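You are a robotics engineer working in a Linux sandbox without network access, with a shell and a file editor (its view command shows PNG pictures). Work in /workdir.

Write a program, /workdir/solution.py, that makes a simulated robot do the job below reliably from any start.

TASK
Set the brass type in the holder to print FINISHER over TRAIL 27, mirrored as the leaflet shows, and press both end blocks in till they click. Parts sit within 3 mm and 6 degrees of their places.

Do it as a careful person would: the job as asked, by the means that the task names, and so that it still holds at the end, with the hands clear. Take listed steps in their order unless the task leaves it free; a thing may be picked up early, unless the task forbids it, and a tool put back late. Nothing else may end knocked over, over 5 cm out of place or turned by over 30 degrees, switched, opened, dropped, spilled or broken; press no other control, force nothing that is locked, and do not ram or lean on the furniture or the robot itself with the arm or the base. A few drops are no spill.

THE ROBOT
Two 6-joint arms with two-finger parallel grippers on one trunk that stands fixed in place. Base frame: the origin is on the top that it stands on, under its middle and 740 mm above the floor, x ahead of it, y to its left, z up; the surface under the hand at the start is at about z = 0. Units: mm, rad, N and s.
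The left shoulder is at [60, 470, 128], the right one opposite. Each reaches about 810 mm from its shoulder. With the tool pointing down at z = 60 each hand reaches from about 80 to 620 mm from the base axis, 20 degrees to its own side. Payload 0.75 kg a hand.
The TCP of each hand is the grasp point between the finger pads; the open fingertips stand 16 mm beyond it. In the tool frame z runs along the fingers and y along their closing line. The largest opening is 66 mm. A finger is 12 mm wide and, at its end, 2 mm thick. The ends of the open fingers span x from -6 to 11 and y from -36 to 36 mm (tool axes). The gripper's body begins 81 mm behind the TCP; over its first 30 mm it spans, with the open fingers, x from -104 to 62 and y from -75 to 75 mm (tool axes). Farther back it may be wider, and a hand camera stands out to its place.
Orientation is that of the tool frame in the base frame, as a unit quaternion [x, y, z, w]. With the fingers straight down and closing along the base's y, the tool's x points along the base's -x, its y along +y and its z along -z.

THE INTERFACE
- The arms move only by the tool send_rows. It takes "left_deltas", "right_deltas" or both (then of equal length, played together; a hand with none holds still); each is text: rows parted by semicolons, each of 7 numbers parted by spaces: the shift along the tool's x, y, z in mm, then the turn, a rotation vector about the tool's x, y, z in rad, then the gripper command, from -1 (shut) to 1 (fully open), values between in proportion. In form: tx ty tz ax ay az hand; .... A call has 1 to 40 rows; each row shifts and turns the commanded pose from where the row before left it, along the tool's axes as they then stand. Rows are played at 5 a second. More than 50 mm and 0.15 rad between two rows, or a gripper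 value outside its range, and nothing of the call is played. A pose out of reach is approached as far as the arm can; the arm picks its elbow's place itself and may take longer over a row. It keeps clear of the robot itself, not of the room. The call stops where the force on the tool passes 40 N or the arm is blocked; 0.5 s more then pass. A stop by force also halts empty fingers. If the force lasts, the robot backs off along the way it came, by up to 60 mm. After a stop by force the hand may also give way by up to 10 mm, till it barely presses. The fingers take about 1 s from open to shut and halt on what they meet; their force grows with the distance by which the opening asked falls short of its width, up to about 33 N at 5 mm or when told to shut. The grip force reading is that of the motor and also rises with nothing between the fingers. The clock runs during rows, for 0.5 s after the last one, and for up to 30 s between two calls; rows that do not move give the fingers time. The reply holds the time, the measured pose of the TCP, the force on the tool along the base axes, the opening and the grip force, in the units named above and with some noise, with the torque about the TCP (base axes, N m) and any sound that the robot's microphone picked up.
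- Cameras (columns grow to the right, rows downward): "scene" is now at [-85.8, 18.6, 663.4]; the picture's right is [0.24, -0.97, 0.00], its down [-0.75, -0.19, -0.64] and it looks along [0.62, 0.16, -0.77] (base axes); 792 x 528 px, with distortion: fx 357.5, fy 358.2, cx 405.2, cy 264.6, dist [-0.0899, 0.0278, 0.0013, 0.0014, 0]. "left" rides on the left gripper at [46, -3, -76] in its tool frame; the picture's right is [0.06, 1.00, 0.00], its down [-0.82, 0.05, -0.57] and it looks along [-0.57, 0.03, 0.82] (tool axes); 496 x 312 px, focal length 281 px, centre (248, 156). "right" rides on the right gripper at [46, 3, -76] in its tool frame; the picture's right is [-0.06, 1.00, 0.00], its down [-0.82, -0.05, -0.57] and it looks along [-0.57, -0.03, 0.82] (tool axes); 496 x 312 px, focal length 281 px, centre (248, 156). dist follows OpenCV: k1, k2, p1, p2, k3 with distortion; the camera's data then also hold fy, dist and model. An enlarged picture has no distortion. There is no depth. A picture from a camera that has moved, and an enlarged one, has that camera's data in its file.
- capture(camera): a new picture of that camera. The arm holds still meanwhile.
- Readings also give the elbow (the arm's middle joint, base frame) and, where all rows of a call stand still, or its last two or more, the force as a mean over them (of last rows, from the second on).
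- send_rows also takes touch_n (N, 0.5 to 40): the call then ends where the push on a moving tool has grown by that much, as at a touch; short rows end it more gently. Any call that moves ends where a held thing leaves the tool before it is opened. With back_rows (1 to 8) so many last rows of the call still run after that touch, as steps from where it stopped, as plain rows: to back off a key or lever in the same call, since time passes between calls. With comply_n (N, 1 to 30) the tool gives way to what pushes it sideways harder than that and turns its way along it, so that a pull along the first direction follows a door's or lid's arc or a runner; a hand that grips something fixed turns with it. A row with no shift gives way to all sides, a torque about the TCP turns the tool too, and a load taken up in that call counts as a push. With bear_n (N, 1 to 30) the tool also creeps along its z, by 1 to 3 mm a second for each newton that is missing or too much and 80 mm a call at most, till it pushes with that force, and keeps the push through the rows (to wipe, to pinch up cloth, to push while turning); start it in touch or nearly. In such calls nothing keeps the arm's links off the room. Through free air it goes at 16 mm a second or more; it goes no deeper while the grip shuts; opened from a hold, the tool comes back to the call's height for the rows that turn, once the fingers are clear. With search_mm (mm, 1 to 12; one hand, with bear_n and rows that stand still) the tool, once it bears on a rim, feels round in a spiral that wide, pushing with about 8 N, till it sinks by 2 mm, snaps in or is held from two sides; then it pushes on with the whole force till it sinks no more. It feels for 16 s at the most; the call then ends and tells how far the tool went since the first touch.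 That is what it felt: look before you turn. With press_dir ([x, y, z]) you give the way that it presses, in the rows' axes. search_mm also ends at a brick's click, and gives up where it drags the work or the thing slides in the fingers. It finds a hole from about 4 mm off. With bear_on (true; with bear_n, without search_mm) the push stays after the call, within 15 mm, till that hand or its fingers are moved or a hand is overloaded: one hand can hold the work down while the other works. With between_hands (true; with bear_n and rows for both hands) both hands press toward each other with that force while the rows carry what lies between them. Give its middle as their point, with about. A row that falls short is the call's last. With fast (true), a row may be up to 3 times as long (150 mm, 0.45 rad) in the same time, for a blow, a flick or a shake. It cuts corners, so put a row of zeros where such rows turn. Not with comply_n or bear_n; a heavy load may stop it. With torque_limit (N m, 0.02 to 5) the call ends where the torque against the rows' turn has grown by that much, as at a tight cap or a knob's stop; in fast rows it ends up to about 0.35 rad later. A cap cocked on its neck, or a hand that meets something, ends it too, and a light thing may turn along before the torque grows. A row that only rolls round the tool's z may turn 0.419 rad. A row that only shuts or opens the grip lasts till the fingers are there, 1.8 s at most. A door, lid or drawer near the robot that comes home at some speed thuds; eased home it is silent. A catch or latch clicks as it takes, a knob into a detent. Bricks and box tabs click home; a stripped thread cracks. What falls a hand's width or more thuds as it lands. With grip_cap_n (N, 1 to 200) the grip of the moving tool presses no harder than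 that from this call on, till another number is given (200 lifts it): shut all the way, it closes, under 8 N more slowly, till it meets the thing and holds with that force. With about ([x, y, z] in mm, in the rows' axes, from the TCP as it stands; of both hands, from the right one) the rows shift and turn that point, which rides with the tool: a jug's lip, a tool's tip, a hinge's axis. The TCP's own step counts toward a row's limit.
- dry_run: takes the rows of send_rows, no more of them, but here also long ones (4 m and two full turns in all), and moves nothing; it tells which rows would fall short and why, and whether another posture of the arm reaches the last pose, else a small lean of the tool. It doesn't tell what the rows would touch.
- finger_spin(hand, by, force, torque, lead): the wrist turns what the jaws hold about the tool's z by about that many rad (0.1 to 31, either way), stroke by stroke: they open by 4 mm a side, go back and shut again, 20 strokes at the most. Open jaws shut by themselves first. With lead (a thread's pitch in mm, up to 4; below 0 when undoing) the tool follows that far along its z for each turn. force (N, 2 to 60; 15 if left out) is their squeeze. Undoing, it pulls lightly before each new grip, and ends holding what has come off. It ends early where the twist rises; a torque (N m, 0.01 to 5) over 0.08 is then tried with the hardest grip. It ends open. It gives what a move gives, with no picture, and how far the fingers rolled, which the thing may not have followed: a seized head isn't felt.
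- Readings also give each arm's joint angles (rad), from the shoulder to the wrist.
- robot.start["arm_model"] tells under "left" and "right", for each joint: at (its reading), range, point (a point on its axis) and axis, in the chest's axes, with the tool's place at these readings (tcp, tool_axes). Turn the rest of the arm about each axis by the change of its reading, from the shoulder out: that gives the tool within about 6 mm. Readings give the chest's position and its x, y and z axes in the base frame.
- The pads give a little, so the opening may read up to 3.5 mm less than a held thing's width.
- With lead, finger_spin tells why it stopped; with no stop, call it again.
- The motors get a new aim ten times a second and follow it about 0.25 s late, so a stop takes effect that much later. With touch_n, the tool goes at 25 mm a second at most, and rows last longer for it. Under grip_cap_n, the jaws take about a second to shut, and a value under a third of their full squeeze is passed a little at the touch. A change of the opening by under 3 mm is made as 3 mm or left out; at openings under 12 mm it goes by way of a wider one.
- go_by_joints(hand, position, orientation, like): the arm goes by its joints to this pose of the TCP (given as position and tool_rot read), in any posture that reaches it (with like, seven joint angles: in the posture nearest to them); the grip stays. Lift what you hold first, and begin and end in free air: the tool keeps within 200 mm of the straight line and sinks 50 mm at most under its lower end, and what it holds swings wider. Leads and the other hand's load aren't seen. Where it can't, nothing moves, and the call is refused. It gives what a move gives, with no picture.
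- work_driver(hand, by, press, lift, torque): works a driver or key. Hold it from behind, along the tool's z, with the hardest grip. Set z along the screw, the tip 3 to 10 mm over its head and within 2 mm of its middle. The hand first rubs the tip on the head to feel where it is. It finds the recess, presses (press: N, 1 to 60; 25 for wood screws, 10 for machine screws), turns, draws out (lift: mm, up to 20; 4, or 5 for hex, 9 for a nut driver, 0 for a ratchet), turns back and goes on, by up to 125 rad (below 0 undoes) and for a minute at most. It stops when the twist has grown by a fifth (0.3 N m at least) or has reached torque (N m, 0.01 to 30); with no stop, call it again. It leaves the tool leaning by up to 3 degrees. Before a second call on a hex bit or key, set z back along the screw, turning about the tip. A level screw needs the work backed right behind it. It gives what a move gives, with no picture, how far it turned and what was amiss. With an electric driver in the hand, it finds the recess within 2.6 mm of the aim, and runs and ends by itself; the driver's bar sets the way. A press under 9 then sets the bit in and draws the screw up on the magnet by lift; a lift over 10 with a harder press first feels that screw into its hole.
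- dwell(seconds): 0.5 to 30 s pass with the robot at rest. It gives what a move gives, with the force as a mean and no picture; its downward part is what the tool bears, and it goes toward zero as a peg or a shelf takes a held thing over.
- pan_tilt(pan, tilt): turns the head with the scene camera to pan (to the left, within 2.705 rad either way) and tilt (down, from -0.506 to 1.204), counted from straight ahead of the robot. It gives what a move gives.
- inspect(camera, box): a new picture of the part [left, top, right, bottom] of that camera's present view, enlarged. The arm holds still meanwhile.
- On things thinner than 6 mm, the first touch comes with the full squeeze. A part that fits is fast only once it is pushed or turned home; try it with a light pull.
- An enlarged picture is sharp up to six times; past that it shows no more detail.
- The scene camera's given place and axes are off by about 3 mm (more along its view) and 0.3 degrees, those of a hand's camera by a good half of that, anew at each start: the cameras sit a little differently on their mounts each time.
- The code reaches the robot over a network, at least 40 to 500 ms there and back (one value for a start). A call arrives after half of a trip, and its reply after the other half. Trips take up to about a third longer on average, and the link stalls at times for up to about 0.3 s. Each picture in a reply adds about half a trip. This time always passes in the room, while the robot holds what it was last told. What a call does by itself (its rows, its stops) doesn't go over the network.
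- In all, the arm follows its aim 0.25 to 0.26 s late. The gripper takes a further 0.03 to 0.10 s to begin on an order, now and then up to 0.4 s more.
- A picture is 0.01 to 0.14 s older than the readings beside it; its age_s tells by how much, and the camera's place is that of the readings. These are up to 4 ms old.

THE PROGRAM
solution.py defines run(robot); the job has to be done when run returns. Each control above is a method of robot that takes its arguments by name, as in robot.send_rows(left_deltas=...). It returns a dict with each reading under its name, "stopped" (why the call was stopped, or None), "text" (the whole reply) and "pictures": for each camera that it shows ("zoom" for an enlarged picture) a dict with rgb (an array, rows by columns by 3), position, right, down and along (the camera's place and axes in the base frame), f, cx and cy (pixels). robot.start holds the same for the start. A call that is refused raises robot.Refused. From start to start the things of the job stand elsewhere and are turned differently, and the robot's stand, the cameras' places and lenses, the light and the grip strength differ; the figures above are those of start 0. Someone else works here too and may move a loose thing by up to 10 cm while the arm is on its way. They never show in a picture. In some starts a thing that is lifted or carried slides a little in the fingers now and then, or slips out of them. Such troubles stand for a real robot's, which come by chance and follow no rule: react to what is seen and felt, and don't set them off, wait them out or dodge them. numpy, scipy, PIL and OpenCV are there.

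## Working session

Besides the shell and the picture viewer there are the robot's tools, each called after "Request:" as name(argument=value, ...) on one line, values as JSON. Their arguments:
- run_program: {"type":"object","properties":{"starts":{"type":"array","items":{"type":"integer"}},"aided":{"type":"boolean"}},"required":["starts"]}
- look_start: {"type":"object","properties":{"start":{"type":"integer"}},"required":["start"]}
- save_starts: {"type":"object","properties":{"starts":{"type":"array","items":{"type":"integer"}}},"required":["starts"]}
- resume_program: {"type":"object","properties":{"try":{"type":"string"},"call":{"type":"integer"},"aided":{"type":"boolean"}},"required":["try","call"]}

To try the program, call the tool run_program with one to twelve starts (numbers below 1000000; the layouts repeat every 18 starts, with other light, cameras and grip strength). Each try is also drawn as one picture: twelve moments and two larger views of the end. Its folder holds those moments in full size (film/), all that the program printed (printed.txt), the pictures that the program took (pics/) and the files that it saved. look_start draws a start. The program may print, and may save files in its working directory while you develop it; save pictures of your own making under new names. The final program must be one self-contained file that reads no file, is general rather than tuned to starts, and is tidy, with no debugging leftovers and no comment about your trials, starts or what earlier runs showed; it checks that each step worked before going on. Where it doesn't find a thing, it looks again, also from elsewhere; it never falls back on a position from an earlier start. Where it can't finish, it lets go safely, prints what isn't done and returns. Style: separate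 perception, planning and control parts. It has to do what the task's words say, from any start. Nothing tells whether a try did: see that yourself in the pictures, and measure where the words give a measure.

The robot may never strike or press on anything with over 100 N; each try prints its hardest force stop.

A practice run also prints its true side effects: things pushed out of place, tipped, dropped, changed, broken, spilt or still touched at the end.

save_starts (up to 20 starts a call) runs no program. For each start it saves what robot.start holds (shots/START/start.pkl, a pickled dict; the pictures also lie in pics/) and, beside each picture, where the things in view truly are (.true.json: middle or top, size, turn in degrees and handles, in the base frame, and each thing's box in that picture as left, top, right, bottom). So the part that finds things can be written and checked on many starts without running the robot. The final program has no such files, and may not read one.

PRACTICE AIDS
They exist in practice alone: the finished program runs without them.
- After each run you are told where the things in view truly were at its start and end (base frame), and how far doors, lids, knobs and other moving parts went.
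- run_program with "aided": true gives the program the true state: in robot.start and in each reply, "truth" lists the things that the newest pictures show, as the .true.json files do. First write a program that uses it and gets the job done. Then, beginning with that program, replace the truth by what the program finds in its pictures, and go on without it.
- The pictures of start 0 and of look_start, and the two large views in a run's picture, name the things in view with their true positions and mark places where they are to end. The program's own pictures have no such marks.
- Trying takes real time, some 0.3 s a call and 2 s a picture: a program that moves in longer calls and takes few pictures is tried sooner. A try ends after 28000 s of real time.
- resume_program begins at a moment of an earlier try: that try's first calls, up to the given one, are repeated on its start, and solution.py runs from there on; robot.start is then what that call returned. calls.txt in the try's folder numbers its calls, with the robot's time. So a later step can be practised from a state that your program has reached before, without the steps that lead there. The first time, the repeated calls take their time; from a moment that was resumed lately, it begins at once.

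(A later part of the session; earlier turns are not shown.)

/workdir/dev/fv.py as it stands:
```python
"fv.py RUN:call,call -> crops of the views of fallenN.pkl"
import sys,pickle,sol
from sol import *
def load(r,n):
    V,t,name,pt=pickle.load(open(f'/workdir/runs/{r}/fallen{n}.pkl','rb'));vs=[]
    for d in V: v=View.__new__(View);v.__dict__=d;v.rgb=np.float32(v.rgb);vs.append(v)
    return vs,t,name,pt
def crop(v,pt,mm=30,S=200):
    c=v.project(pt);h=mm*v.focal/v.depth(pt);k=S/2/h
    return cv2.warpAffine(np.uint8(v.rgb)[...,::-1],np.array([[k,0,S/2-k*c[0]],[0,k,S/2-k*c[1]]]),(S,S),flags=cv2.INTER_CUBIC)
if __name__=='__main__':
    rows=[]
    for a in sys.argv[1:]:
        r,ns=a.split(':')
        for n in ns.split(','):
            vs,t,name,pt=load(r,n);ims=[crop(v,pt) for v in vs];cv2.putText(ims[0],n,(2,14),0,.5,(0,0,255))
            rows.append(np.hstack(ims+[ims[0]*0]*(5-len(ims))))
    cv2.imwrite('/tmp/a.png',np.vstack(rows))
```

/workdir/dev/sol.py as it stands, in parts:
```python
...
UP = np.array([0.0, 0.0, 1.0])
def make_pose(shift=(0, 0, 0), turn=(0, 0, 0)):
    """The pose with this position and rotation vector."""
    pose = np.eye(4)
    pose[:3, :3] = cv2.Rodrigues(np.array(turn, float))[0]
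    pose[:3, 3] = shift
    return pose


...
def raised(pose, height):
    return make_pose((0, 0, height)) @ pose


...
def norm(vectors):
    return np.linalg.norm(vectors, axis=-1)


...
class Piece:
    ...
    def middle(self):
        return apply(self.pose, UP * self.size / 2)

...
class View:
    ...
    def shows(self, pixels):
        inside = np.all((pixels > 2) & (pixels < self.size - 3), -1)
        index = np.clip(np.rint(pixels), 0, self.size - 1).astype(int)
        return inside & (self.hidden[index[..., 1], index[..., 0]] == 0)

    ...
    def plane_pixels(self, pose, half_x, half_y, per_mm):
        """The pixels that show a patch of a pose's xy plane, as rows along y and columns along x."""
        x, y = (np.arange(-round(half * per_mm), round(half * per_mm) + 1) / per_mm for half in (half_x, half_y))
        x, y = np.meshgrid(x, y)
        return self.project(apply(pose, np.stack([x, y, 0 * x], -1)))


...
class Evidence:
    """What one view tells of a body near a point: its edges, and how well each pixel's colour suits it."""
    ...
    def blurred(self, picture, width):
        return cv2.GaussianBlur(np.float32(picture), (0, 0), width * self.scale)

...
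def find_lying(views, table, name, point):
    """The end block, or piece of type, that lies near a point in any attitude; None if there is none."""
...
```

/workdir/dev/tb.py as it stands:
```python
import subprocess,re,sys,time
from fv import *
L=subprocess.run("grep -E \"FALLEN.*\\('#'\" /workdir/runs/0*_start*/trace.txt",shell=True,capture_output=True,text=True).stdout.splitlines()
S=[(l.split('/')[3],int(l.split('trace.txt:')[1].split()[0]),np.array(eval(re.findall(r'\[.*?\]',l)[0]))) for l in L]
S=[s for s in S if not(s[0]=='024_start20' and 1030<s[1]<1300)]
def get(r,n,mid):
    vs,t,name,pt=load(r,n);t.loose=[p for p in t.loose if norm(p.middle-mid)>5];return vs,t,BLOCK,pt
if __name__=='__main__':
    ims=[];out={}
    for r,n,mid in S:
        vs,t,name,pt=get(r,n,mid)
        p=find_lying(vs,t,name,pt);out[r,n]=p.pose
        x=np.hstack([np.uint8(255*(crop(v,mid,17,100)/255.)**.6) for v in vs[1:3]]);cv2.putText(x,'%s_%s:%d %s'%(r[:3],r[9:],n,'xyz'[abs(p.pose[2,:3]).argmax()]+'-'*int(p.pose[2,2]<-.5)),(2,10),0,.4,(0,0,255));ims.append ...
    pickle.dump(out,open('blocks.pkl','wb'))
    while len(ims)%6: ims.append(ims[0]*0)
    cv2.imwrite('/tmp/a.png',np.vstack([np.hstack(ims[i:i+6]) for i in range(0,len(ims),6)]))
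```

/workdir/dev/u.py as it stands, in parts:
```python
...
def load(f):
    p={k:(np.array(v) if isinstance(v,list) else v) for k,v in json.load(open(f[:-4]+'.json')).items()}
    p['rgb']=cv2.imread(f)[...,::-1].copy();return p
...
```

```bash
cd /workdir/dev; cat > tb5.py <<'E'
from tb import *
import os
np.set_printoptions(precision=3,suppress=True,linewidth=200)
C=pickle.load(open('braw.pkl','rb')) if os.path.exists('braw.pkl') else {}
def flipped(r,n): return (r[:3],n)==('035',44) or r[:3]=='036' and r!='036_start9'
real=sol.fit_body
def rough(e,middle):
    px=e.view.plane_pixels(middle@make_pose(9.3*UP),7.5,9,1).reshape(-1,2);px=np.int32(px[e.view.shows(px)]);px=px[e.free[px[:,1],px[:,0]]]
    if len(px)<100: return np.nan
    return norm(e.blurred(e.edges,.8)[px[:,1],px[:,0]]).mean()
if __name__=='__main__':
  for r,n,mid in S:
    vs,t,name,pt=get(r,n,mid)
    if (r,n) not in C:
        sol.fit_body=lambda *a:C.setdefault((r,n),real(*a));find_lying(vs,t,name,pt)
    m=C[r,n][1]
    if m[2,2]<-.9: m=raised(m@make_pose(turn=(np.pi,0,0)),-2.5)
    if m[2,2]<.9: continue
    x=np.array([rough(Evidence(v,t,name,pt),m) for v in vs]);print(r[1:3],n,'FLIP' if flipped(r,n) else '','z%.1f %.3f |'%(m[2,3],np.nanmedian(x)),end=' ')
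  pickle.dump(C,open('braw.pkl','wb'))
E
python3 tb5.py
```

```text
17 709  z8.1 0.099 | 17 727  z8.5 0.088 | 20 974  z8.2 0.116 | 20 718  z8.2 0.081 | 21 870  z7.9 0.086 | 23 785  z31.3 0.125 | 23 1151  z31.5 0.114 | 23 859  z9.3 0.088 | 23 1040  z8.2 0.085 | 24 753  z8.5 0.095 | 24 893  z53.4 0.095 | 24 1313  z8.5 0.092 | 24 880  z8.3 0.095 | 25 1121  z8.4 0.107 | 25 1068  z7.9 0.097 | 27 950  z8.3 0.103 | 27 1024  z8.0 0.102 | 27 1160  z8.5 0.100 | 29 793  z10.0 0.096 | 31 572  z7.9 0.087 | 35 44 FLIP z5.5 0.098 | 35 75  z30.3 0.100 | 36 117 FLIP z6.7 0.107 | 36 132 FLIP z5.2 0.128 | 36 112 FLIP z10.1 0.116 | 36 126 FLIP z5.6 0.114 | 36 101 FLIP z5.8 0.107 | 36 113 FLIP z5.9 0.096 | 36 50  z8.9 0.109 | 36 63  z8.3 0.088 | 
```

```bash
cd /workdir && ls && cmp solution.py dev/sol.py && echo same; wc -l src/*.py; cat src/5b_fallen.py
```

```text
dev
pics
runs
shots
solution.py
src
start0
same
   245 src/1_base.py
   242 src/2_vision.py
   155 src/3_models.py
   256 src/4_survey.py
   207 src/5_hand.py
   188 src/5b_fallen.py
   292 src/6_plan.py
   163 src/7_control.py
   425 src/8_job.py
  2173 total
# ======================================================================================
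# Perception: a piece that lies anyhow, from several views
# ======================================================================================


@functools.lru_cache(None)
def body_samples(name):
    """Samples on a body's edges, about its middle: their points, directions and both faces' normals."""
    corners = BLOCK_SHAPE[:12] if name == BLOCK else box_corners(TYPE_WIDTH / 2, TYPE_DEPTH / 2, 0.5, TYPE_SHOULDER)
    hull = ConvexHull(corners - UP * Piece(name, None).size / 2)
    rows = []
    for first, second in itertools.combinations(range(len(hull.simplices)), 2):
        ends = hull.points[np.intersect1d(hull.simplices[first], hull.simplices[second])]
        normals = hull.equations[[first, second], :3]
        if len(ends) == 2 and normals[0] @ normals[1] < 0.95:
            points = edge_rows(*ends, UP, DARK, 3.5, 0)[:, POINT]
            rows += [(point, unit(ends[1] - ends[0]), *normals) for point in points]
    return np.swapaxes(rows, 0, 1)


class Evidence:
    """What one view tells of a body near a point: its edges, and how well each pixel's colour suits it."""

    def __init__(self, view, table, name, point):
        self.view, self.name = view, name
        self.scale = view.focal / view.depth(point)
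        self.free = free = unexplained(view, table, view.hidden == 0, 0)
        down, right = np.gradient(np.log(self.blurred(view.rgb, 0.15) + 12) * self.scale, axis=(0, 1))
        edges = np.dstack([(down ** 2 - right ** 2).sum(-1), -2 * (down * right).sum(-1)])
        self.edges = edges * (free / (norm(edges) + 0.06))[..., None]
        red, _, blue = np.moveaxis(view.rgb + 3, -1, 0)
        suits = (0.8 - red / blue) / 0.3 if name == BLOCK else (0.52 - blue / red) / 0.2
        self.colour = self.blurred(np.clip(suits, -1, 1) * free, 1.0)
        self.field = None

    def blurred(self, picture, width):
        return cv2.GaussianBlur(np.float32(picture), (0, 0), width * self.scale)

    def focus(self, blur):
        self.field = self.blurred(self.edges, blur) * np.float32(np.hypot(1, 2.2 * blur))

    def score(self, turns, places):
        """How well the body matches in each of these poses of its middle."""
        points, directions, first, second = body_samples(self.name)
        axes = self.view.pose[:3, :3]
        turns, places = np.swapaxes(turns, 1, 2) @ axes, ((places - self.view.eye) @ axes)[:, None]
        rays, directions = points @ turns + places, directions @ turns

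        def lookup(picture, rays):
            pixels = self.view.centre + self.view.focal * rays[..., :2] / rays[..., 2:]
            return cv2.remap(picture, np.float32(pixels), None, cv2.INTER_LINEAR)

        visible = np.minimum((first @ turns * rays).sum(-1), (second @ turns * rays).sum(-1)) < 0
        x, y = np.moveaxis(directions[..., :2] - rays[..., :2] * directions[..., 2:] / rays[..., 2:], -1, 0)
        length = np.hypot(x, y) + 1e-6
        match = (lookup(self.field, rays) * np.stack([x * x - y * y, 2 * x * y], -1)).sum(-1) / length
        fill = lookup(self.colour, 0.75 * rays + 0.25 * places).mean(1)
        return (match * visible).sum(1) / (length * visible).sum(1) + 0.35 * fill

    def colour_at(self, places):
        pixels = np.float32(self.view.project(places))[None]
        return cv2.remap(self.blurred(self.colour, 5), pixels, None, cv2.INTER_LINEAR)[0]

    def gleam(self, middle, normal):
        """How evenly brassy one side of a piece of type is; nothing if it does not show."""
        shares = grid(*[np.linspace(-0.8, 0.8, 12) if abs(part) < 0.5 else [part] for part in normal])
        points = apply(middle, shares * Piece(None, None).size / 2)
        pixels = self.view.project(points)
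        pixels = np.int32(pixels[self.view.shows(pixels)])
        pixels = pixels[self.free[pixels[:, 1], pixels[:, 0]]]
        if len(pixels) < len(points) / 3 or unit(self.view.eye - points.mean(0)) @ middle[:3, :3] @ normal < 0.25:
            return []
        _, green, blue = self.view.colours(pixels[None])[0].T
        yellowness = (green - blue) / (green + 0.25 * np.median(self.view.rgb[..., 1]))
        return [np.percentile(yellowness, 15) - 0.5 * np.log(green + 5).std()]


def fit_body(evidence, places):
    """Searches all attitudes for a body about these places. Gives its score and the pose of its middle."""
    random = np.random.default_rng(0)

    def score(turns, places):
        return np.mean([part.score(turns, places) for part in evidence], 0)

    turns = Rotation.random(15000, random).as_matrix()
    places = random.choice(places, len(turns)) + random.normal(size=(len(turns), 3))
    for blur, kept, rounds in ((2.0, 100, 12), (1.0, 48, 8), (0.5, 24, 12)):
        for part in evidence:
            part.focus(blur)
        best = np.argsort(-score(turns, places))[:kept]
        turns, places = turns[best], places[best]
        for spread in blur * np.geomspace(1, 0.25, rounds):
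            steps = random.normal(size=(16 * kept, 6)) * spread
            steps[:kept] = 0
            turns = Rotation.from_rotvec(steps[:, 3:] / 12).as_matrix() @ np.tile(turns, (16, 1, 1))
            places = np.tile(places, (16, 1)) + 0.7 * steps[:, :3]
            scores = score(turns, places)
            best = scores.reshape(16, kept).argmax(0) * kept + np.arange(kept)
            best = best[np.argsort(-scores[best])]
            turns, places, top = turns[best], places[best], scores[best[0]]
        # The body is nearly a cube, so each of its quarter turns is tried as well.
        pose = make_pose(places[0], turn_of(turns[0]))
        turns = (turns[:4, None] @ QUARTER_TURNS[:, :3, :3]).reshape(-1, 3, 3)
        places = np.repeat(places[:4], len(QUARTER_TURNS), 0)
    return top, pose


def face_upward(evidence, middle):
    """The pose of a piece of type's middle, turned so that its z leaves the dark face.

    Where all the sides that show are brassy, the face is one that does not show.
    """
    def gleam(turn):
        gleams = sum((part.gleam(middle, turn[:3, 2]) for part in evidence), [])
        return (np.mean(gleams) if gleams else 0.15) + 0.12 * abs(turn[1, 2])

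    return middle @ min(QUARTER_TURNS[QUARTER_TURNS[:, 0, 0] == 1], key=gleam)


def confirm_fallen(view, table, piece, reach):
    """Like confirm, for a piece in any attitude."""
    others = replace(table, loose=[other for other in table.loose if other is not piece])
    evidence = Evidence(view, others, piece.name, piece.middle)
    evidence.focus(0.8)
    steps = np.arange(-reach, reach + 0.1, 0.5)
    shifts = grid(steps, steps, [0.0])
    scores = evidence.score(np.tile(piece.pose[:3, :3], (len(shifts), 1, 1)), piece.middle + shifts)
    return Piece(piece.name, make_pose(shifts[scores.argmax()]) @ piece.pose) if scores.max() > 0.5 else None


def read_face(views, pose):
    """The piece of type that stands face up in this pose or in its half turn."""
    def likeness(piece):
        return np.mean([glyph_likeness(view, piece.name, piece.pose, 2) for view in views])

    def fitted_likeness(piece):
        return np.mean([glyph_likeness(view, piece.name, (confirm(view, piece, 4, 1.5) or piece).pose, 2)
                        for view in views])

    piece = max((Piece(name, either) for name in GLYPHS for either in (pose, pose @ HALF_TURN)), key=likeness)
    if likeness(piece) < 0.55:
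        return Piece(BLANK, pose)
    return max((piece, Piece(piece.name, piece.pose @ HALF_TURN)), key=fitted_likeness)


def find_standing(views, table, names, point):
    """The type with one of these glyphs that most views show upright, at the same place, near a point."""
    for view in views[:2]:
        piece = read_glyph(view, np.r_[point[:2], table.ground(point)], 16, names)[1]
        if np.mean([glyph_likeness(other, piece.name, piece.pose, 2) > 0.78 for other in views]) > 0.7:
            return read_face(views, piece.pose)
    return None


def find_lying(views, table, name, point):
    """The end block, or piece of type, that lies near a point in any attitude; None if there is none."""
    evidence = [Evidence(view, table, name, point) for view in views]
    places = point + grid(*[np.arange(-24, 25, 3.0)] * 3)
    places = places[places[:, 2] > 6]
    votes = np.mean([part.colour_at(places) for part in evidence], 0) - 0.005 * norm(places - point)
    score, middle = fit_body(evidence, places[votes > votes.max() - 0.3])
    piece = Piece(name, None)
    piece.pose = (middle if name == BLOCK else face_upward(evidence, middle)) @ make_pose(-UP * piece.size / 2)
    if score < (0.5 if piece.upright else 0.65):
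        return None
    foot = piece.pose[:3, 3]
    if piece.pose[2, 2] > np.cos(5 * DEG) and abs(foot[2] - table.ground(foot)) < 3:
        piece.pose = at_height(level_pose(foot, yaw_of(piece.pose)), table.ground(foot))
    piece.pose = raised(piece.pose, max(-piece.corners[:, 2].min(), 0))
    return read_face(views, piece.pose) if piece.upright and name is None else piece


def examine(stray, table, lacking):
    """A piece at a stray that is not yet on the map, which lacks pieces of these names; None if there is none."""
    def is_new(piece):
        return piece is not None and all(norm(piece.middle - other.middle) > 11 for other in table.pieces)

    glyphs = sorted(lacking & GLYPHS.keys())
    piece = find_standing(stray.views, table, glyphs, stray.point) if glyphs and stray.name is None else None
    if not is_new(piece):
        piece = find_lying(stray.views, table, stray.name, stray.point)
    if not is_new(piece):
        return None
    if piece.name == BLANK and BLANK not in lacking:
        return Piece(None, piece.pose @ make_pose(UP * piece.size, (np.pi, 0, 0)))
    return piece
```

```bash
cd /workdir && cat dev/tb.py dev/tb2.py dev/tb5.py; cat dev/ed.py; cat dev/build.sh
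```

```text
import subprocess,re,sys,time
from fv import *
L=subprocess.run("grep -E \"FALLEN.*\\('#'\" /workdir/runs/0*_start*/trace.txt",shell=True,capture_output=True,text=True).stdout.splitlines()
S=[(l.split('/')[3],int(l.split('trace.txt:')[1].split()[0]),np.array(eval(re.findall(r'\[.*?\]',l)[0]))) for l in L]
S=[s for s in S if not(s[0]=='024_start20' and 1030<s[1]<1300)]
def get(r,n,mid):
    vs,t,name,pt=load(r,n);t.loose=[p for p in t.loose if norm(p.middle-mid)>5];return vs,t,BLOCK,pt
if __name__=='__main__':
    ims=[];out={}
    for r,n,mid in S:
        vs,t,name,pt=get(r,n,mid)
        p=find_lying(vs,t,name,pt);out[r,n]=p.pose
        x=np.hstack([np.uint8(255*(crop(v,mid,17,100)/255.)**.6) for v in vs[1:3]]);cv2.putText(x,'%s_%s:%d %s'%(r[:3],r[9:],n,'xyz'[abs(p.pose[2,:3]).argmax()]+'-'*int(p.pose[2,2]<-.5)),(2,10),0,.4,(0,0,255));ims.append(x)
    pickle.dump(out,open('blocks.pkl','wb'))
    while len(ims)%6: ims.append(ims[0]*0)
    cv2.imwrite('/tmp/a.png',np.vstack([np.hstack(ims[i:i+6]) for i in range(0,len(ims),6)]))
from tb import *
B=pickle.load(open('blocks.pkl','rb'))
FLIP=make_pose(turn=(np.pi,0,0));MID=make_pose(10*UP)
def truth(r,n): return B[r,n]@MID@(FLIP if (r[:3],n)==('035',44) else np.eye(4))
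def refine(ev,poses,blur=.5):
    rng=np.random.default_rng(0);turns,places=poses[:,:3,:3],poses[:,:3,3];k=len(poses)
    for sp in .6*np.geomspace(1,.15,14):
        st=rng.normal(size=(16*k,6))*sp;st[:k]=0
        turns=Rotation.from_rotvec(st[:,3:]/12).as_matrix()@np.tile(turns,(16,1,1));places=np.tile(places,(16,1))+.7*st[:,:3]
        sc=np.mean([e.score(turns,places) for e in ev],0);b=sc.reshape(16,k).argmax(0)*k+np.arange(k);turns,places=turns[b],places[b]
    return sc[b],np.array([make_pose(p,turn_of(t)) for p,t in zip(places,turns)])
Q=[]
for q in QUARTER_TURNS:
    if not any(np.allclose(q@HALF_TURN,o,atol=.01) for o in Q): Q.append(q)
Q=np.array(sorted(Q,key=lambda q:-abs(q[0,0])-q[2,2]))
def shape(a,b,h,top=None):
    sol.BLOCK_SHAPE=stacked_corners((a,b,0),(9,10,h),(9,10,top or 19.3),(8,10,20));body_samples.cache_clear()
if __name__=='__main__':
    shapes=[(6.5,9,4),(6.5,10,4),(6,10,4),(6,10,3),(5.5,10,4),(6,10,5),(6,10,4,19.7)]
    print(shapes);R=[]
    for r,n,mid in S:
        vs,t,name,pt=get(r,n,mid);ev=[Evidence(v,t,name,pt) for v in vs];[e.focus(.5) for e in ev];o=[]
        for sh in shapes:
            shape(*sh);sc,_=refine(ev,truth(r,n)@Q);o.append((sc[0],sc[0]-sc[1:].max()))
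        R.append(o)
        if truth(r,n)[2,2]<.9 or min(m for _,m in o)<.02: print(r[:3],r[9:],n,' '.join('%.2f/%+.3f'%x for x in o),flush=True)
    print(np.round(np.mean(R,0).T,3))
from tb import *
import os
np.set_printoptions(precision=3,suppress=True,linewidth=200)
C=pickle.load(open('braw.pkl','rb')) if os.path.exists('braw.pkl') else {}
def flipped(r,n): return (r[:3],n)==('035',44) or r[:3]=='036' and r!='036_start9'
real=sol.fit_body
def rough(e,middle):
    px=e.view.plane_pixels(middle@make_pose(9.3*UP),7.5,9,1).reshape(-1,2);px=np.int32(px[e.view.shows(px)]);px=px[e.free[px[:,1],px[:,0]]]
    if len(px)<100: return np.nan
    return norm(e.blurred(e.edges,.8)[px[:,1],px[:,0]]).mean()
if __name__=='__main__':
  for r,n,mid in S:
    vs,t,name,pt=get(r,n,mid)
    if (r,n) not in C:
        sol.fit_body=lambda *a:C.setdefault((r,n),real(*a));find_lying(vs,t,name,pt)
    m=C[r,n][1]
    if m[2,2]<-.9: m=raised(m@make_pose(turn=(np.pi,0,0)),-2.5)
    if m[2,2]<.9: continue
    x=np.array([rough(Evidence(v,t,name,pt),m) for v in vs]);print(r[1:3],n,'FLIP' if flipped(r,n) else '','z%.1f %.3f |'%(m[2,3],np.nanmedian(x)),end=' ')
  pickle.dump(C,open('braw.pkl','wb'))
import glob
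def F(n): return glob.glob('/workdir/src/%s_*.py'%n)[0]
def sub(n,*pairs):
    p=F(n);s=open(p).read()
    for a,b in zip(pairs[::2],pairs[1::2]):
        assert s.count(a)==1,(p,a,s.count(a));s=s.replace(a,b)
    open(p,'w').write(s)
def block(n,a,b,new):
    p=F(n);s=open(p).read();i=s.index(a);j=s.index(b,i+1) if b else len(s);open(p,'w').write(s[:i]+new+s[j:])
cd /workdir; export LC_ALL=C; cat $(ls src/[0-9]*.py | sort) > dev/sol.py
```

```bash
cd /workdir && cat src/8_job.py
```

```text
class Worker:
    """The skills of one arm: looking, taking, carrying, putting down, setting and pressing."""

    def __init__(self, robot, side):
        self.arm = Arm(robot, side)
        self.table = None
        self.held = self.seat = None
        self.parked = self.calibrated = self.oriented = self.located = self.watching = False

    def look(self, ignored=None):
        """Takes a picture and brings the hand's pose and the held piece's seat up to date."""
        arm = self.arm
        view = arm.look()
        if self.held is not None:
            self.check_seat(view)
            view.paint(view.hidden, Piece(self.held.name, arm.tips @ self.seat).corners, 5)
        hide_fingers(view, arm.tips, arm.width)
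        self.located = arm.hand.locate(view, arm.angles, self.table, ignored)
        return view

    def check_seat(self, view):
        arm = self.arm
        if not arm.gripping:
            raise Setback(f"{label(self.held.name)} has slipped out of the fingers")
        seat = fit_held(view, self.held.name, arm.tips, self.seat) if self.watching else self.seat
        if seat is not None:
            self.seat = seat
        elif arm.tips[2, 3] > CARRY_HEIGHT - 10:
            raise Setback(f"{label(self.held.name)} has slid in the fingers")

    def rise(self, height=CARRY_HEIGHT):
        if self.arm.tips[2, 3] < height - 6:
            self.arm.glide(within_reach(self.arm.hand, at_height(self.arm.tips, height)))

    def draw_back(self):
        self.arm.glide(within_reach(self.arm.hand, drawn_back(self.arm.tips)))

    def travel(self, goal):
        self.rise()
        self.parked = False
        for waypoint in plan_route(self.arm.hand, self.arm.angles, goal, self.table):
            self.arm.glide(waypoint)

    def park(self):
        """Takes the empty hand out of the head camera's view and the other arm's way."""
        arm = self.arm
        if self.parked:
            return
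        shoulder = arm.chain.shoulder
        goal = make_pose((shoulder[0] + 240, shoulder[1] + 70 * (shoulder[1] > 0), SURVEY_HEIGHT)) @ FINGERS_DOWN
        if self.table is None:
            self.rise(SURVEY_HEIGHT - 50)
        else:
            self.travel(goal)
        arm.jump(goal)
        self.parked = True
        self.calibrated = self.calibrated or arm.hand.calibrate_mount(arm.look(), arm.width)

    def orient(self):
        """Finds the hand's errors for the first time, from high over the holder or a tray."""
        shoulder = self.arm.chain.shoulder
        for thing in sorted([self.table.holder] + self.table.trays, key=lambda pose: norm(pose[:3, 3] - shoulder)):
            toward = (thing[:3, 3] - shoulder) * (1, 1, 0)
            place = shoulder + unit(toward) * np.clip(norm(toward) - 20, 250, 520)
            for height in (120, 90):
                self.travel(at_height(level_pose(place, np.arctan2(toward[1], toward[0])) @ FINGERS_DOWN, height))
                self.look()
            if self.located:
                self.oriented = True
                return
        raise Setback(f"the {self.arm.side} hand's camera does not find the holder or a tray")

    def look_from(self, pose):
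        """The view from a pose, with the fingers wide open; None if the hand does not get there."""
        self.arm.opening = FULL_OPENING
        try:
            self.travel(pose)
        except Setback:
            self.park()
            return None
        return self.look()

    def circle(self, point):
        """Close views of a point from all the sides that the hand can reach."""
        return [self.arm.look_closer(view, point) for pose in plan_circling(self.arm.hand, self.table, point)
                if (view := self.look_from(pose))]

    def sight(self, piece, reach):
        """The pose of a loose piece as the hand's camera sees it."""
        view = self.look(piece)
        seen = confirm(view, piece, reach, 1.5) if piece.upright else confirm_fallen(view, self.table, piece, reach)
        if seen is None:
            raise Setback(f"{label(piece.name)} is not where it was")
        piece.pose = seen.pose
        return seen.pose

    def take(self, move):
        """Picks a piece up. It leaves the map even if this fails, so that it is then examined anew."""
        arm, piece = self.arm, move.piece
        arm.opening = move.opening
        arm.hand.failed_grips.append(piece.pose @ move.grip)
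        self.travel(drawn_back(piece.pose @ move.grip))
        try:
            arm.settle(self.sight(piece, 9) @ move.grip @ make_pose(-17 * UP), (1.5, 1.5, 3))
            arm.settle(self.sight(piece, 3) @ move.grip, (1.2, 1.0, 1.0))
        finally:
            self.table.loose.remove(piece)
        miss = difference(inverse(arm.tips) @ piece.pose @ move.grip, np.eye(4))
        arm.set_opening(0.0)
        width = piece.width_in(move.grip)
        least, most = (width - 1.2, width + 1.2) if piece.upright else (TYPE_WIDTH - 2, width + 3.5)
        if not least < arm.width + PAD_GIVE < most:
            raise Setback(f"the fingers did not close squarely on {label(piece.name)}")
        arm.hand.failed_grips.pop()
        self.held, self.watching = piece, piece.upright
        self.seat = make_pose(miss[:3] * (1, 0, 1), miss[3:] * (0, 1, 0)) @ inverse(move.grip)
        self.rise(max(CARRY_HEIGHT, arm.tips[2, 3] + 20))
        self.look()

    def holding_at(self, pose):
        """The pose of the tips that has the held piece in this pose."""
        return pose @ inverse(self.seat)

    def release(self, opening):
        """Lets go and draws the hand back. An upright piece is checked and returns to the map."""
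        piece, self.held = self.held, None
        piece.pose = pose = self.arm.tips @ self.seat
        self.arm.set_opening(opening)
        self.draw_back()
        if self.watching:
            piece.pose = at_height(level_pose(pose[:3, 3], yaw_of(pose)), self.table.ground(pose[:3, 3]))
            self.table.loose.append(piece)
            piece.pose = at_height(self.sight(piece, 4), self.table.ground(pose[:3, 3]))

    def put_down(self, goal, opening):
        self.travel(at_height(self.holding_at(goal), CARRY_HEIGHT))
        self.look()
        self.arm.glide(self.holding_at(raised(goal, 7)))
        self.look()
        self.arm.stroke(self.holding_at(raised(goal, -1)), SLOW)
        self.release(opening)

    def free_hand(self):
        """Empties the hand after a setback: what it still holds goes onto a bare spot."""
        arm = self.arm
        if self.held is not None:
            origin, self.held.pose = self.held.pose, arm.tips @ self.seat
            arm.set_opening(0.0)
            if arm.gripping:
                self.watching, opening = False, float(round(arm.width) + 16)
                goal = plan_landing(arm.hand, self.table, self.held, inverse(self.seat), opening, origin)
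                self.put_down(goal, opening)
        self.held = None
        if arm.opening == 0:
            arm.set_opening(max(arm.width + 8, 12.0))
        if arm.tips[2, 3] < CARRY_HEIGHT - 6:
            self.draw_back()

    def offset_from(self, slot):
        """Where the held piece's foot is from a slot, along the holder's axes."""
        return ((self.arm.tips @ self.seat)[:3, 3] - slot[:3, 3]) @ self.table.holder[:3, :3]

    def beside(self, slot, offset):
        """The pose of the tips that has the held piece's foot at this offset from a slot."""
        return self.holding_at(make_pose(self.table.holder[:3, :3] @ offset) @ slot)

    def enter_channel(self, slot, above, below):
        """Lowers the held piece into its channel; above and below are how far short of its slot it keeps."""
        arm = self.arm
        self.travel(at_height(self.beside(slot, (-above, 0, 0)), CARRY_HEIGHT))
        self.look()
        grip = inverse(self.seat)
        if not (7.5 < grip[2, 3] < 18 and abs(grip[0, 3]) < 7 and slant(grip) < 28 * DEG):
            raise Setback(f"{label(self.held.name)} sits badly in the fingers")
        arm.settle(self.beside(slot, (-above, 0, 32)), (3, 3, 8))
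        for _ in range(5):
            arm.glide(self.beside(slot, (-above, 0, 12)), 3 * SLOW)
            self.look()
            arm.settle(self.beside(slot, (-below, 0, 11)), (1.2, 0.8, 2))
            arm.stroke(self.beside(slot, (-below, 0, 2)), SLOW)
            self.look()
            if self.offset_from(slot)[2] < 5:
                return
        raise Setback(f"{label(self.held.name)} does not enter the channel")

    def set_type(self, slot, slack):
        """Lowers the held type into its channel short of its slot and slides it up to the line."""
        self.enter_channel(slot, slack + 3.5, slack + 3.5)
        for push in (1.0, 2.0, 3.0):
            self.arm.stroke(self.beside(slot, (push, 0, 0.5)), SLOW)
            self.look()
            if self.offset_from(slot)[0] > -0.7:
                break
        self.release(CHANNEL_OPENING)

    def set_block(self, slot):
        """Lowers the held end block into its slot and presses on it with the fingertips till it clicks."""
        arm = self.arm
        self.enter_channel(slot, 0.5, 0.0)
        clicks = arm.clicks
        arm.stroke(self.beside(slot, (0, 0, 1)), SLOW)
        self.release(CHANNEL_OPENING)
        top = level_pose(apply(slot, BLOCK_HEIGHT * UP), yaw_of(self.table.holder)) @ FINGERS_DOWN
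        arm.set_opening(8.0)
        arm.settle(raised(top, 10), (1, 1, 2))
        before = arm.clicks
        for depth in (6, 10, 14, 18, 23, 30):
            if arm.stroke(raised(top, -depth), SLOW) is not None or arm.clicks > before:
                break
        self.rise()
        if arm.clicks == clicks:
            raise Setback("an end block did not click")


# ======================================================================================
# The job
# ======================================================================================

PATIENCE = 16  # rounds in a row without a further piece set


class Job:
    """Works in rounds. Each begins with a fresh map of the table and goes on until a step fails."""

    def __init__(self, robot):
        self.surveyor = Surveyor(robot)
        self.workers = {side: Worker(robot, side) for side in ("left", "right")}
        self.hands = [worker.arm.hand for worker in self.workers.values()]
        self.table = self.handled = None
        self.filled = [0] * len(LINES)
        self.spare_homes, self.upset = {}, set()

    def undone(self):
        """What is left to do, in words."""
        left = []
        for line, text in enumerate(LINES):
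            count = len(self.table.lines[line]) if self.table else 0
            if count < len(text):
                left.append(f'"{text[count:]}" of the line "{text}" is not set')
            if count <= len(text):
                left.append(f'the end block of the line "{text}" is not clicked in')
        return left + [f"{label(name)} is not back where it stood" for name in self.displaced_spares()]

    def worker(self, side):
        """The worker of this side, ready and with the other arm out of its way."""
        for other, worker in self.workers.items():
            if other != side:
                worker.park()
        if not self.workers[side].oriented:
            self.workers[side].orient()
        return self.workers[side]

    def withdraw(self):
        for worker in self.workers.values():
            worker.free_hand()
            worker.park()

    def survey(self):
        """Maps the table anew. Type that turns out to stand in its slot joins its line."""
        self.withdraw()
        self.table = table = self.surveyor.survey(self.table, self.filled)
        for worker in self.workers.values():
            worker.table = table
        if self.lacking():
            self.find_lacking()
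        for (line, text), piece in itertools.product(enumerate(LINES), list(table.loose)):
            count = len(table.lines[line])
            if piece.name == text[count:count + 1] and piece.is_in(table.slot(line, count)):
                self.join(line, piece)

    def join(self, line, piece):
        self.table.loose.remove(piece)
        self.table.lines[line].append(piece)
        self.filled[line] = len(self.table.lines[line])

    def lacking(self):
        """The names of the pieces that the map lacks, unless those whose faces are not read make up for them."""
        names = [piece.name for piece in self.table.pieces]
        wanted = collections.Counter([*"".join(LINES), *BLOCK * len(LINES), *self.spare_homes])
        lacking = wanted - collections.Counter(names)
        return set(lacking) if sum(lacking.values()) > names.count(None) else set()

    def strays(self):
        """Where a lost piece may be: the head camera's strays, the lines' open ends, the hand cameras' strays."""
        yield from self.table.strays
        for line, pieces in enumerate(self.table.lines):
            if len(pieces) < len(LINES[line]):
                yield Stray(None, Piece(None, self.table.slot(line, len(pieces))).middle, [])
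        for hand in self.hands:
            for pose in plan_lookouts(hand, self.table):
                if view := self.worker(hand.side).look_from(pose):
                    balance_colours(view)
                    yield from (stray for stray in find_strays(view, self.table, 3) if self.table.is_near(stray.point))

    def find_lacking(self):
        """Examines strays from all sides until no piece is lacking."""
        examined = []
        for stray in self.strays():
            if stray.is_among(examined):
                continue
            examined.append(stray)
            hands = sorted(self.hands, key=lambda hand: norm(hand.chain.shoulder - stray.point))
            hand = max(hands, key=lambda hand: len(plan_circling(hand, self.table, stray.point)))
            stray = replace(stray, views=stray.views + self.worker(hand.side).circle(stray.point))
            while len(stray.views) > 1 and self.lacking() and (piece := examine(stray, self.table, self.lacking())):
                self.table.loose.append(piece.facing_like(self.handled.pose if self.handled else self.table.holder))
            if not self.lacking():
                return

    def take(self, move):
        self.handled = move.piece
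        self.worker(move.side).take(move)

    def put_down(self, move):
        self.workers[move.side].put_down(move.goal, move.opening)

    def plan(self, piece, slot, direct=True):
        """The piece's next move. A grip that has failed is tried again only if there is no other."""
        move = plan_move(self.hands, self.table, piece, slot, direct)
        if move is None and any(hand.failed_grips for hand in self.hands):
            for hand in self.hands:
                hand.failed_grips.clear()
            return self.plan(piece, slot, direct)
        return move

    def tidy(self):
        """Moves one piece that lies on the holder or is not upright to a bare spot. Tells if there was one.

        Where the fingers have no room at any of them, a neighbour is moved first.
        """
        astray = [piece for piece in self.table.loose
                  if not piece.upright or self.table.ground(piece.middle) == BED_TOP]
        astray.sort(key=lambda piece: -piece.middle[2])
        neighbours = [other for other in self.table.loose
                      if other not in astray and any(norm(other.middle - piece.middle) < 45 for piece in astray)]
        for piece in astray + neighbours:
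            if move := self.plan(piece, self.spare_homes.get(piece.name, self.table.slot(0, 0)), direct=False):
                self.upset.add(piece.name)
                self.take(move)
                self.put_down(move)
                return True
        if astray:
            raise Setback(f"{label(astray[0].name)} has fallen where no hand can take it")
        return False

    def fetch(self, name, slot):
        """Has an arm take a piece of this name for a slot, by way of a bare spot if need be. Gives its move."""
        pieces = [piece for piece in self.table.loose if piece.name == name]
        if not pieces:
            raise Setback(f"{label(name)} is not in sight")
        piece = min(pieces, key=lambda piece: norm(piece.middle - slot[:3, 3]))
        for _ in range(3):
            move = self.plan(piece, slot)
            if move is None:
                break
            self.take(move)
            if move.final:
                return move
            self.put_down(move)
        raise Setback(f"{label(name)} cannot be brought to its place")

    def note_spares(self):
        """Notes where the spare type stands, and whether a falling piece has knocked any over or round."""
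        spares = {piece.name: piece.pose for piece in self.table.loose if piece.name in SPARES}
        for name, home in self.spare_homes.items():
            pose = spares.get(name)
            if pose is None or (angle_between(pose, home) > 20 * DEG and norm(pose[:3, 3] - home[:3, 3]) < 25):
                self.upset.add(name)
        self.spare_homes.update({name: pose for name, pose in spares.items() if name not in self.upset})

    def displaced_spares(self):
        upset = [name for name in self.spare_homes if name in self.upset]
        return [name for name in upset if any(piece.name == name for piece in self.table.loose)]

    def restore_spares(self):
        for name in self.displaced_spares():
            self.put_down(self.fetch(name, self.spare_homes[name]))
            self.upset.remove(name)

    def set_next(self, line):
        """Sets the next piece of a line, or its end block."""
        table, pieces = self.table, self.table.lines[line]
        name, slot = (LINES[line] + BLOCK)[len(pieces)], table.slot(line, len(pieces))
        move = self.fetch(name, slot)
        self.filled[line] = len(pieces)
        if name == BLOCK:
            self.workers[move.side].set_block(move.goal)
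        else:
            slack = -apply(inverse(table.slot(line, len(pieces) - 1)), pieces[-1].middle)[0] if pieces else 0.0
            self.workers[move.side].set_type(move.goal, max(slack, 0.0))
            if not move.piece.is_in(slot):
                raise Setback(f"{label(name)} is not in its slot")
        self.join(line, move.piece)

    def work(self):
        """One round. Tells whether its map showed the job done."""
        self.survey()
        self.note_spares()
        if self.tidy():
            return False
        done = not self.undone()
        for with_block, (line, text) in itertools.product((False, True), enumerate(LINES)):
            while len(self.table.lines[line]) < len(text) + with_block:
                self.set_next(line)
        self.restore_spares()
        self.withdraw()
        return done


def run(robot):
    job = Job(robot)
    best = idle = 0
    while idle < PATIENCE:
        try:
            if job.work():
                print("Both lines are set and both end blocks have clicked.")
                return
        except (Setback, robot.Refused) as setback:
            print(f"Setback: {setback}.")
        best, idle = max(best, sum(job.filled)), 0 if sum(job.filled) > best else idle + 1
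    try:
        job.withdraw()
    except (Setback, robot.Refused) as setback:
        print(f"The hands could not be taken clear: {setback}.")
    print(f"Not done: {'; '.join(job.undone()) or 'the last check of the table'}.")
```

```bash
cd /workdir && cat dev/fv.py dev/fin.py; grep -n "BLOCK_SHAPE" -A2 src/*.py | head -40; sed -n 1,110p src/2_vision.py
```

```text
"fv.py RUN:call,call -> crops of the views of fallenN.pkl"
import sys,pickle,sol
from sol import *
def load(r,n):
    V,t,name,pt=pickle.load(open(f'/workdir/runs/{r}/fallen{n}.pkl','rb'));vs=[]
    for d in V: v=View.__new__(View);v.__dict__=d;v.rgb=np.float32(v.rgb);vs.append(v)
    return vs,t,name,pt
def crop(v,pt,mm=30,S=200):
    c=v.project(pt);h=mm*v.focal/v.depth(pt);k=S/2/h
    return cv2.warpAffine(np.uint8(v.rgb)[...,::-1],np.array([[k,0,S/2-k*c[0]],[0,k,S/2-k*c[1]]]),(S,S),flags=cv2.INTER_CUBIC)
if __name__=='__main__':
    rows=[]
    for a in sys.argv[1:]:
        r,ns=a.split(':')
        for n in ns.split(','):
            vs,t,name,pt=load(r,n);ims=[crop(v,pt) for v in vs];cv2.putText(ims[0],n,(2,14),0,.5,(0,0,255))
            rows.append(np.hstack(ims+[ims[0]*0]*(5-len(ims))))
    cv2.imwrite('/tmp/a.png',np.vstack(rows))
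"fin.py NNN: last close view of the holder of each try"
import sys,glob,json,cv2,numpy as np,re
ims=[]
for d in sorted(glob.glob(f'/workdir/runs/{sys.argv[1]}_start*')):
    J=sorted(glob.glob(d+'/pics/*_zoom.json'),key=lambda p:int(re.search(r'(\d+)_zoom',p).group(1)))
    fs=[(lambda c:c['f'] if c['position'][2]>500 else 1e9)(json.load(open(j))) for j in J[-14:]]
    w=max(i for i,f in enumerate(fs) if f<1.1*min(fs));im=cv2.imread(J[-14:][w+1][:-4]+'png');h,W=im.shape[:2]
    im=cv2.resize(im[h//8:h*7//8,W//8:W*7//8],(400,267),interpolation=cv2.INTER_AREA);cv2.putText(im,d.split('start')[1],(3,14),0,.5,(0,0,255));ims.append(im)
while len(ims)%3: ims.append(ims[0]*0)
cv2.imwrite('/tmp/a.png',np.vstack([np.hstack(ims[i:i+3]) for i in range(0,len(ims),3)]))
src/1_base.py:110:BLOCK_SHAPE = stacked_corners((6.5, 9, 0), (9, 10, 4), (9, 10, 19.3), (8, 10, BLOCK_HEIGHT))
src/1_base.py-111-TRAY_HALF, TRAY_FLOOR, TRAY_RIM = (79.6, 84.4), 6.0, 12.0
src/1_base.py-112-PLATE_HALF, PLATE_TOP = (100.0, 62.0), 8.0
--
src/3_models.py:58:    return np.vstack([outline_edges(eye, apply(pose, BLOCK_SHAPE), BLUISH, 1.0, 0.1), top[facing]])
src/3_models.py-59-
src/3_models.py-60-
--
src/5b_fallen.py:9:    corners = BLOCK_SHAPE[:12] if name == BLOCK else box_corners(TYPE_WIDTH / 2, TYPE_DEPTH / 2, 0.5, TYPE_SHOULDER)
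src/5b_fallen.py-10-    hull = ConvexHull(corners - UP * Piece(name, None).size / 2)
src/5b_fallen.py-11-    rows = []
# ======================================================================================
# Perception: pictures and the fitting of edge models
# ======================================================================================
# An edge model is an array with one row for each sample: its point, the edge's direction,
# the outward direction, a tone (RGB weights whose sum falls outward) and its slack in mm.

POINT, ALONG, OUTWARD, TONE, SLACK = slice(0, 3), slice(3, 6), slice(6, 9), slice(9, 12), 12
BRIGHT, DARK, ANY_CHANGE = (0.4, 0.6, 0.0), (-0.2, -0.6, -0.2), (0.0, 0.0, 0.0)
REDDISH, BLUISH, BRASSY, UNRED = (1.0, -1.0, 0.0), (-0.7, -0.4, 1.0), (0.6, 0.35, -1.15), (-1.0, 0.0, 0.5)


class View:
    """An undistorted picture with its camera's pose and a mask of what cannot be seen."""

    def __init__(self, picture):
        self.rgb = cv2.GaussianBlur(np.asarray(picture["rgb"], np.float32), (0, 0), 0.7)
        self.focal = float(picture["f"])
        self.centre = np.array([picture["cx"], picture["cy"]]) - 0.5
        axes = np.stack([picture["right"], picture["down"], picture["along"]], 1)
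        self.pose = self.given_pose = make_pose(picture["position"], turn_of(axes))
        self.gain = np.ones(3)
        self.size = np.array(self.rgb.shape[1::-1])
        self.hidden = np.zeros(self.rgb.shape[:2], np.uint8)

    @property
    def eye(self):
        return self.pose[:3, 3]

    def depth(self, points):
        return np.maximum((np.asarray(points) - self.eye) @ self.pose[:3, 2], 1.0)

    def project(self, points):
        across = (np.asarray(points) - self.eye) @ self.pose[:3, :2]
        return self.centre + self.focal * across / self.depth(points)[..., None]

    def on_level(self, pixels, height):
        """Where the rays through these pixels meet a level plane."""
        rays = (np.asarray(pixels) - self.centre) / self.focal @ self.pose[:3, :2].T + self.pose[:3, 2]
        return self.eye + rays * (height - self.eye[2]) / np.minimum(rays[..., 2:], -1e-3)

    def colours(self, pixels):
        """The colours at a two-dimensional array of pixels."""
        return cv2.remap(self.rgb, np.float32(pixels), None, cv2.INTER_LINEAR, borderMode=cv2.BORDER_REPLICATE)

    def tint(self, gain):
        """Scales the colour channels; what was overexposed stays white."""
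        self.gain = gain
        self.rgb = np.float32(np.where(self.rgb > 252, self.rgb, np.minimum(self.rgb * gain, 255)))

    def shows(self, pixels):
        inside = np.all((pixels > 2) & (pixels < self.size - 3), -1)
        index = np.clip(np.rint(pixels), 0, self.size - 1).astype(int)
        return inside & (self.hidden[index[..., 1], index[..., 0]] == 0)

    def paint(self, mask, points, margin=0):
        """Marks the outline of these points in a mask, widened by a margin in pixels."""
        if self.depth(points).max() <= 1:
            return
        pixels = np.int32(np.clip(np.rint(self.project(points)), -20000, 20000))
        polygon = cv2.convexHull(pixels)
        cv2.fillPoly(mask, [polygon], 1)
        if margin:
            cv2.polylines(mask, [polygon], True, 1, 2 * int(np.ceil(margin)) + 1)

    def plane_pixels(self, pose, half_x, half_y, per_mm):
        """The pixels that show a patch of a pose's xy plane, as rows along y and columns along x."""
        x, y = (np.arange(-round(half * per_mm), round(half * per_mm) + 1) / per_mm for half in (half_x, half_y))
        x, y = np.meshgrid(x, y)
        return self.project(apply(pose, np.stack([x, y, 0 * x], -1)))


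def take_view(robot, camera):
    height, width = np.shape(robot.start["pictures"][camera]["rgb"])[:2]
    return View(robot.inspect(camera=camera, box=[0, 0, width, height])["pictures"]["zoom"])


def take_close_view(robot, camera, wide, point, zoom):
    """An enlarged view of a point, with the corrections of the whole view that was taken from the same place."""
    half = wide.size / zoom / 2
    middle = np.clip(wide.project(point), half, wide.size - half)
    box = [int(edge) for edge in np.r_[middle - half, middle + half]]
    view = View(robot.inspect(camera=camera, box=box)["pictures"]["zoom"])
    view.pose = wide.pose @ inverse(wide.given_pose) @ view.given_pose
    view.tint(wide.gain)
    return view


def edge_rows(start, end, outward, tone, spacing, slack):
    count = max(1, round(norm(end - start) / spacing))
    points = start + np.outer((np.arange(count) + 0.75) / (count + 0.5), end - start)
    return np.hstack([points, np.tile(np.r_[unit(end - start), outward, tone, slack], (count, 1))])


def loop_edges(pose, loop, height, tone, spacing, slack=0.1):
    """The edges of an anticlockwise loop that lies flat at a height in a pose's frame."""
    points = apply(pose, np.c_[loop, np.full(len(loop), height)])
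    return np.vstack([edge_rows(a, b, unit(np.cross(b - a, pose[:3, 2])), tone, spacing, slack)
                      for a, b in zip(points, np.roll(points, -1, 0))])


def outline_edges(eye, corners, tone, spacing, slack=0.15, radius=0.0):
    """The outline, seen from eye, of the convex body round these corners, rounded off outward by radius."""
    middle = corners.mean(0)
    rays = corners - eye
    first, second = np.triu_indices(len(corners), 1)
    normals = unit(np.cross(rays[first], rays[second]))
    normals *= -np.sign(normals @ (middle - eye))[:, None]
    outermost = ((normals @ rays.T).max(1) < 1e-6) & (norm(normals) > 0.5)
    return np.vstack([edge_rows(corners[i] + radius * n, corners[j] + radius * n, n, tone, spacing, slack)
                      for i, j, n in zip(first[outermost], second[outermost], normals[outermost])])
```

```bash
cd /workdir/dev && cat > tb6.py <<'E'
from tb5 import *
rows=[]
for r,n,mid in S:
    if not (flipped(r,n) and n in(44,112,101,117) or (r,n) in [s[:2] for s in S[:40:20]]): continue
    vs,t,name,pt=get(r,n,mid);m=C[r,n][1]
    ims=[np.uint8(255*(crop(v,m[:3,3],19,230)/255.)**.6) for v in vs];cv2.putText(ims[0],'%s %d %s'%(r,n,flipped(r,n)),(2,14),0,.45,(0,0,255))
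    rows.append(np.hstack(ims+[ims[0]*0]*(5-len(ims))))
cv2.imwrite('/tmp/a.png',np.vstack(rows));print(len(S))
E
python3 tb6.py
```

```text
41
```

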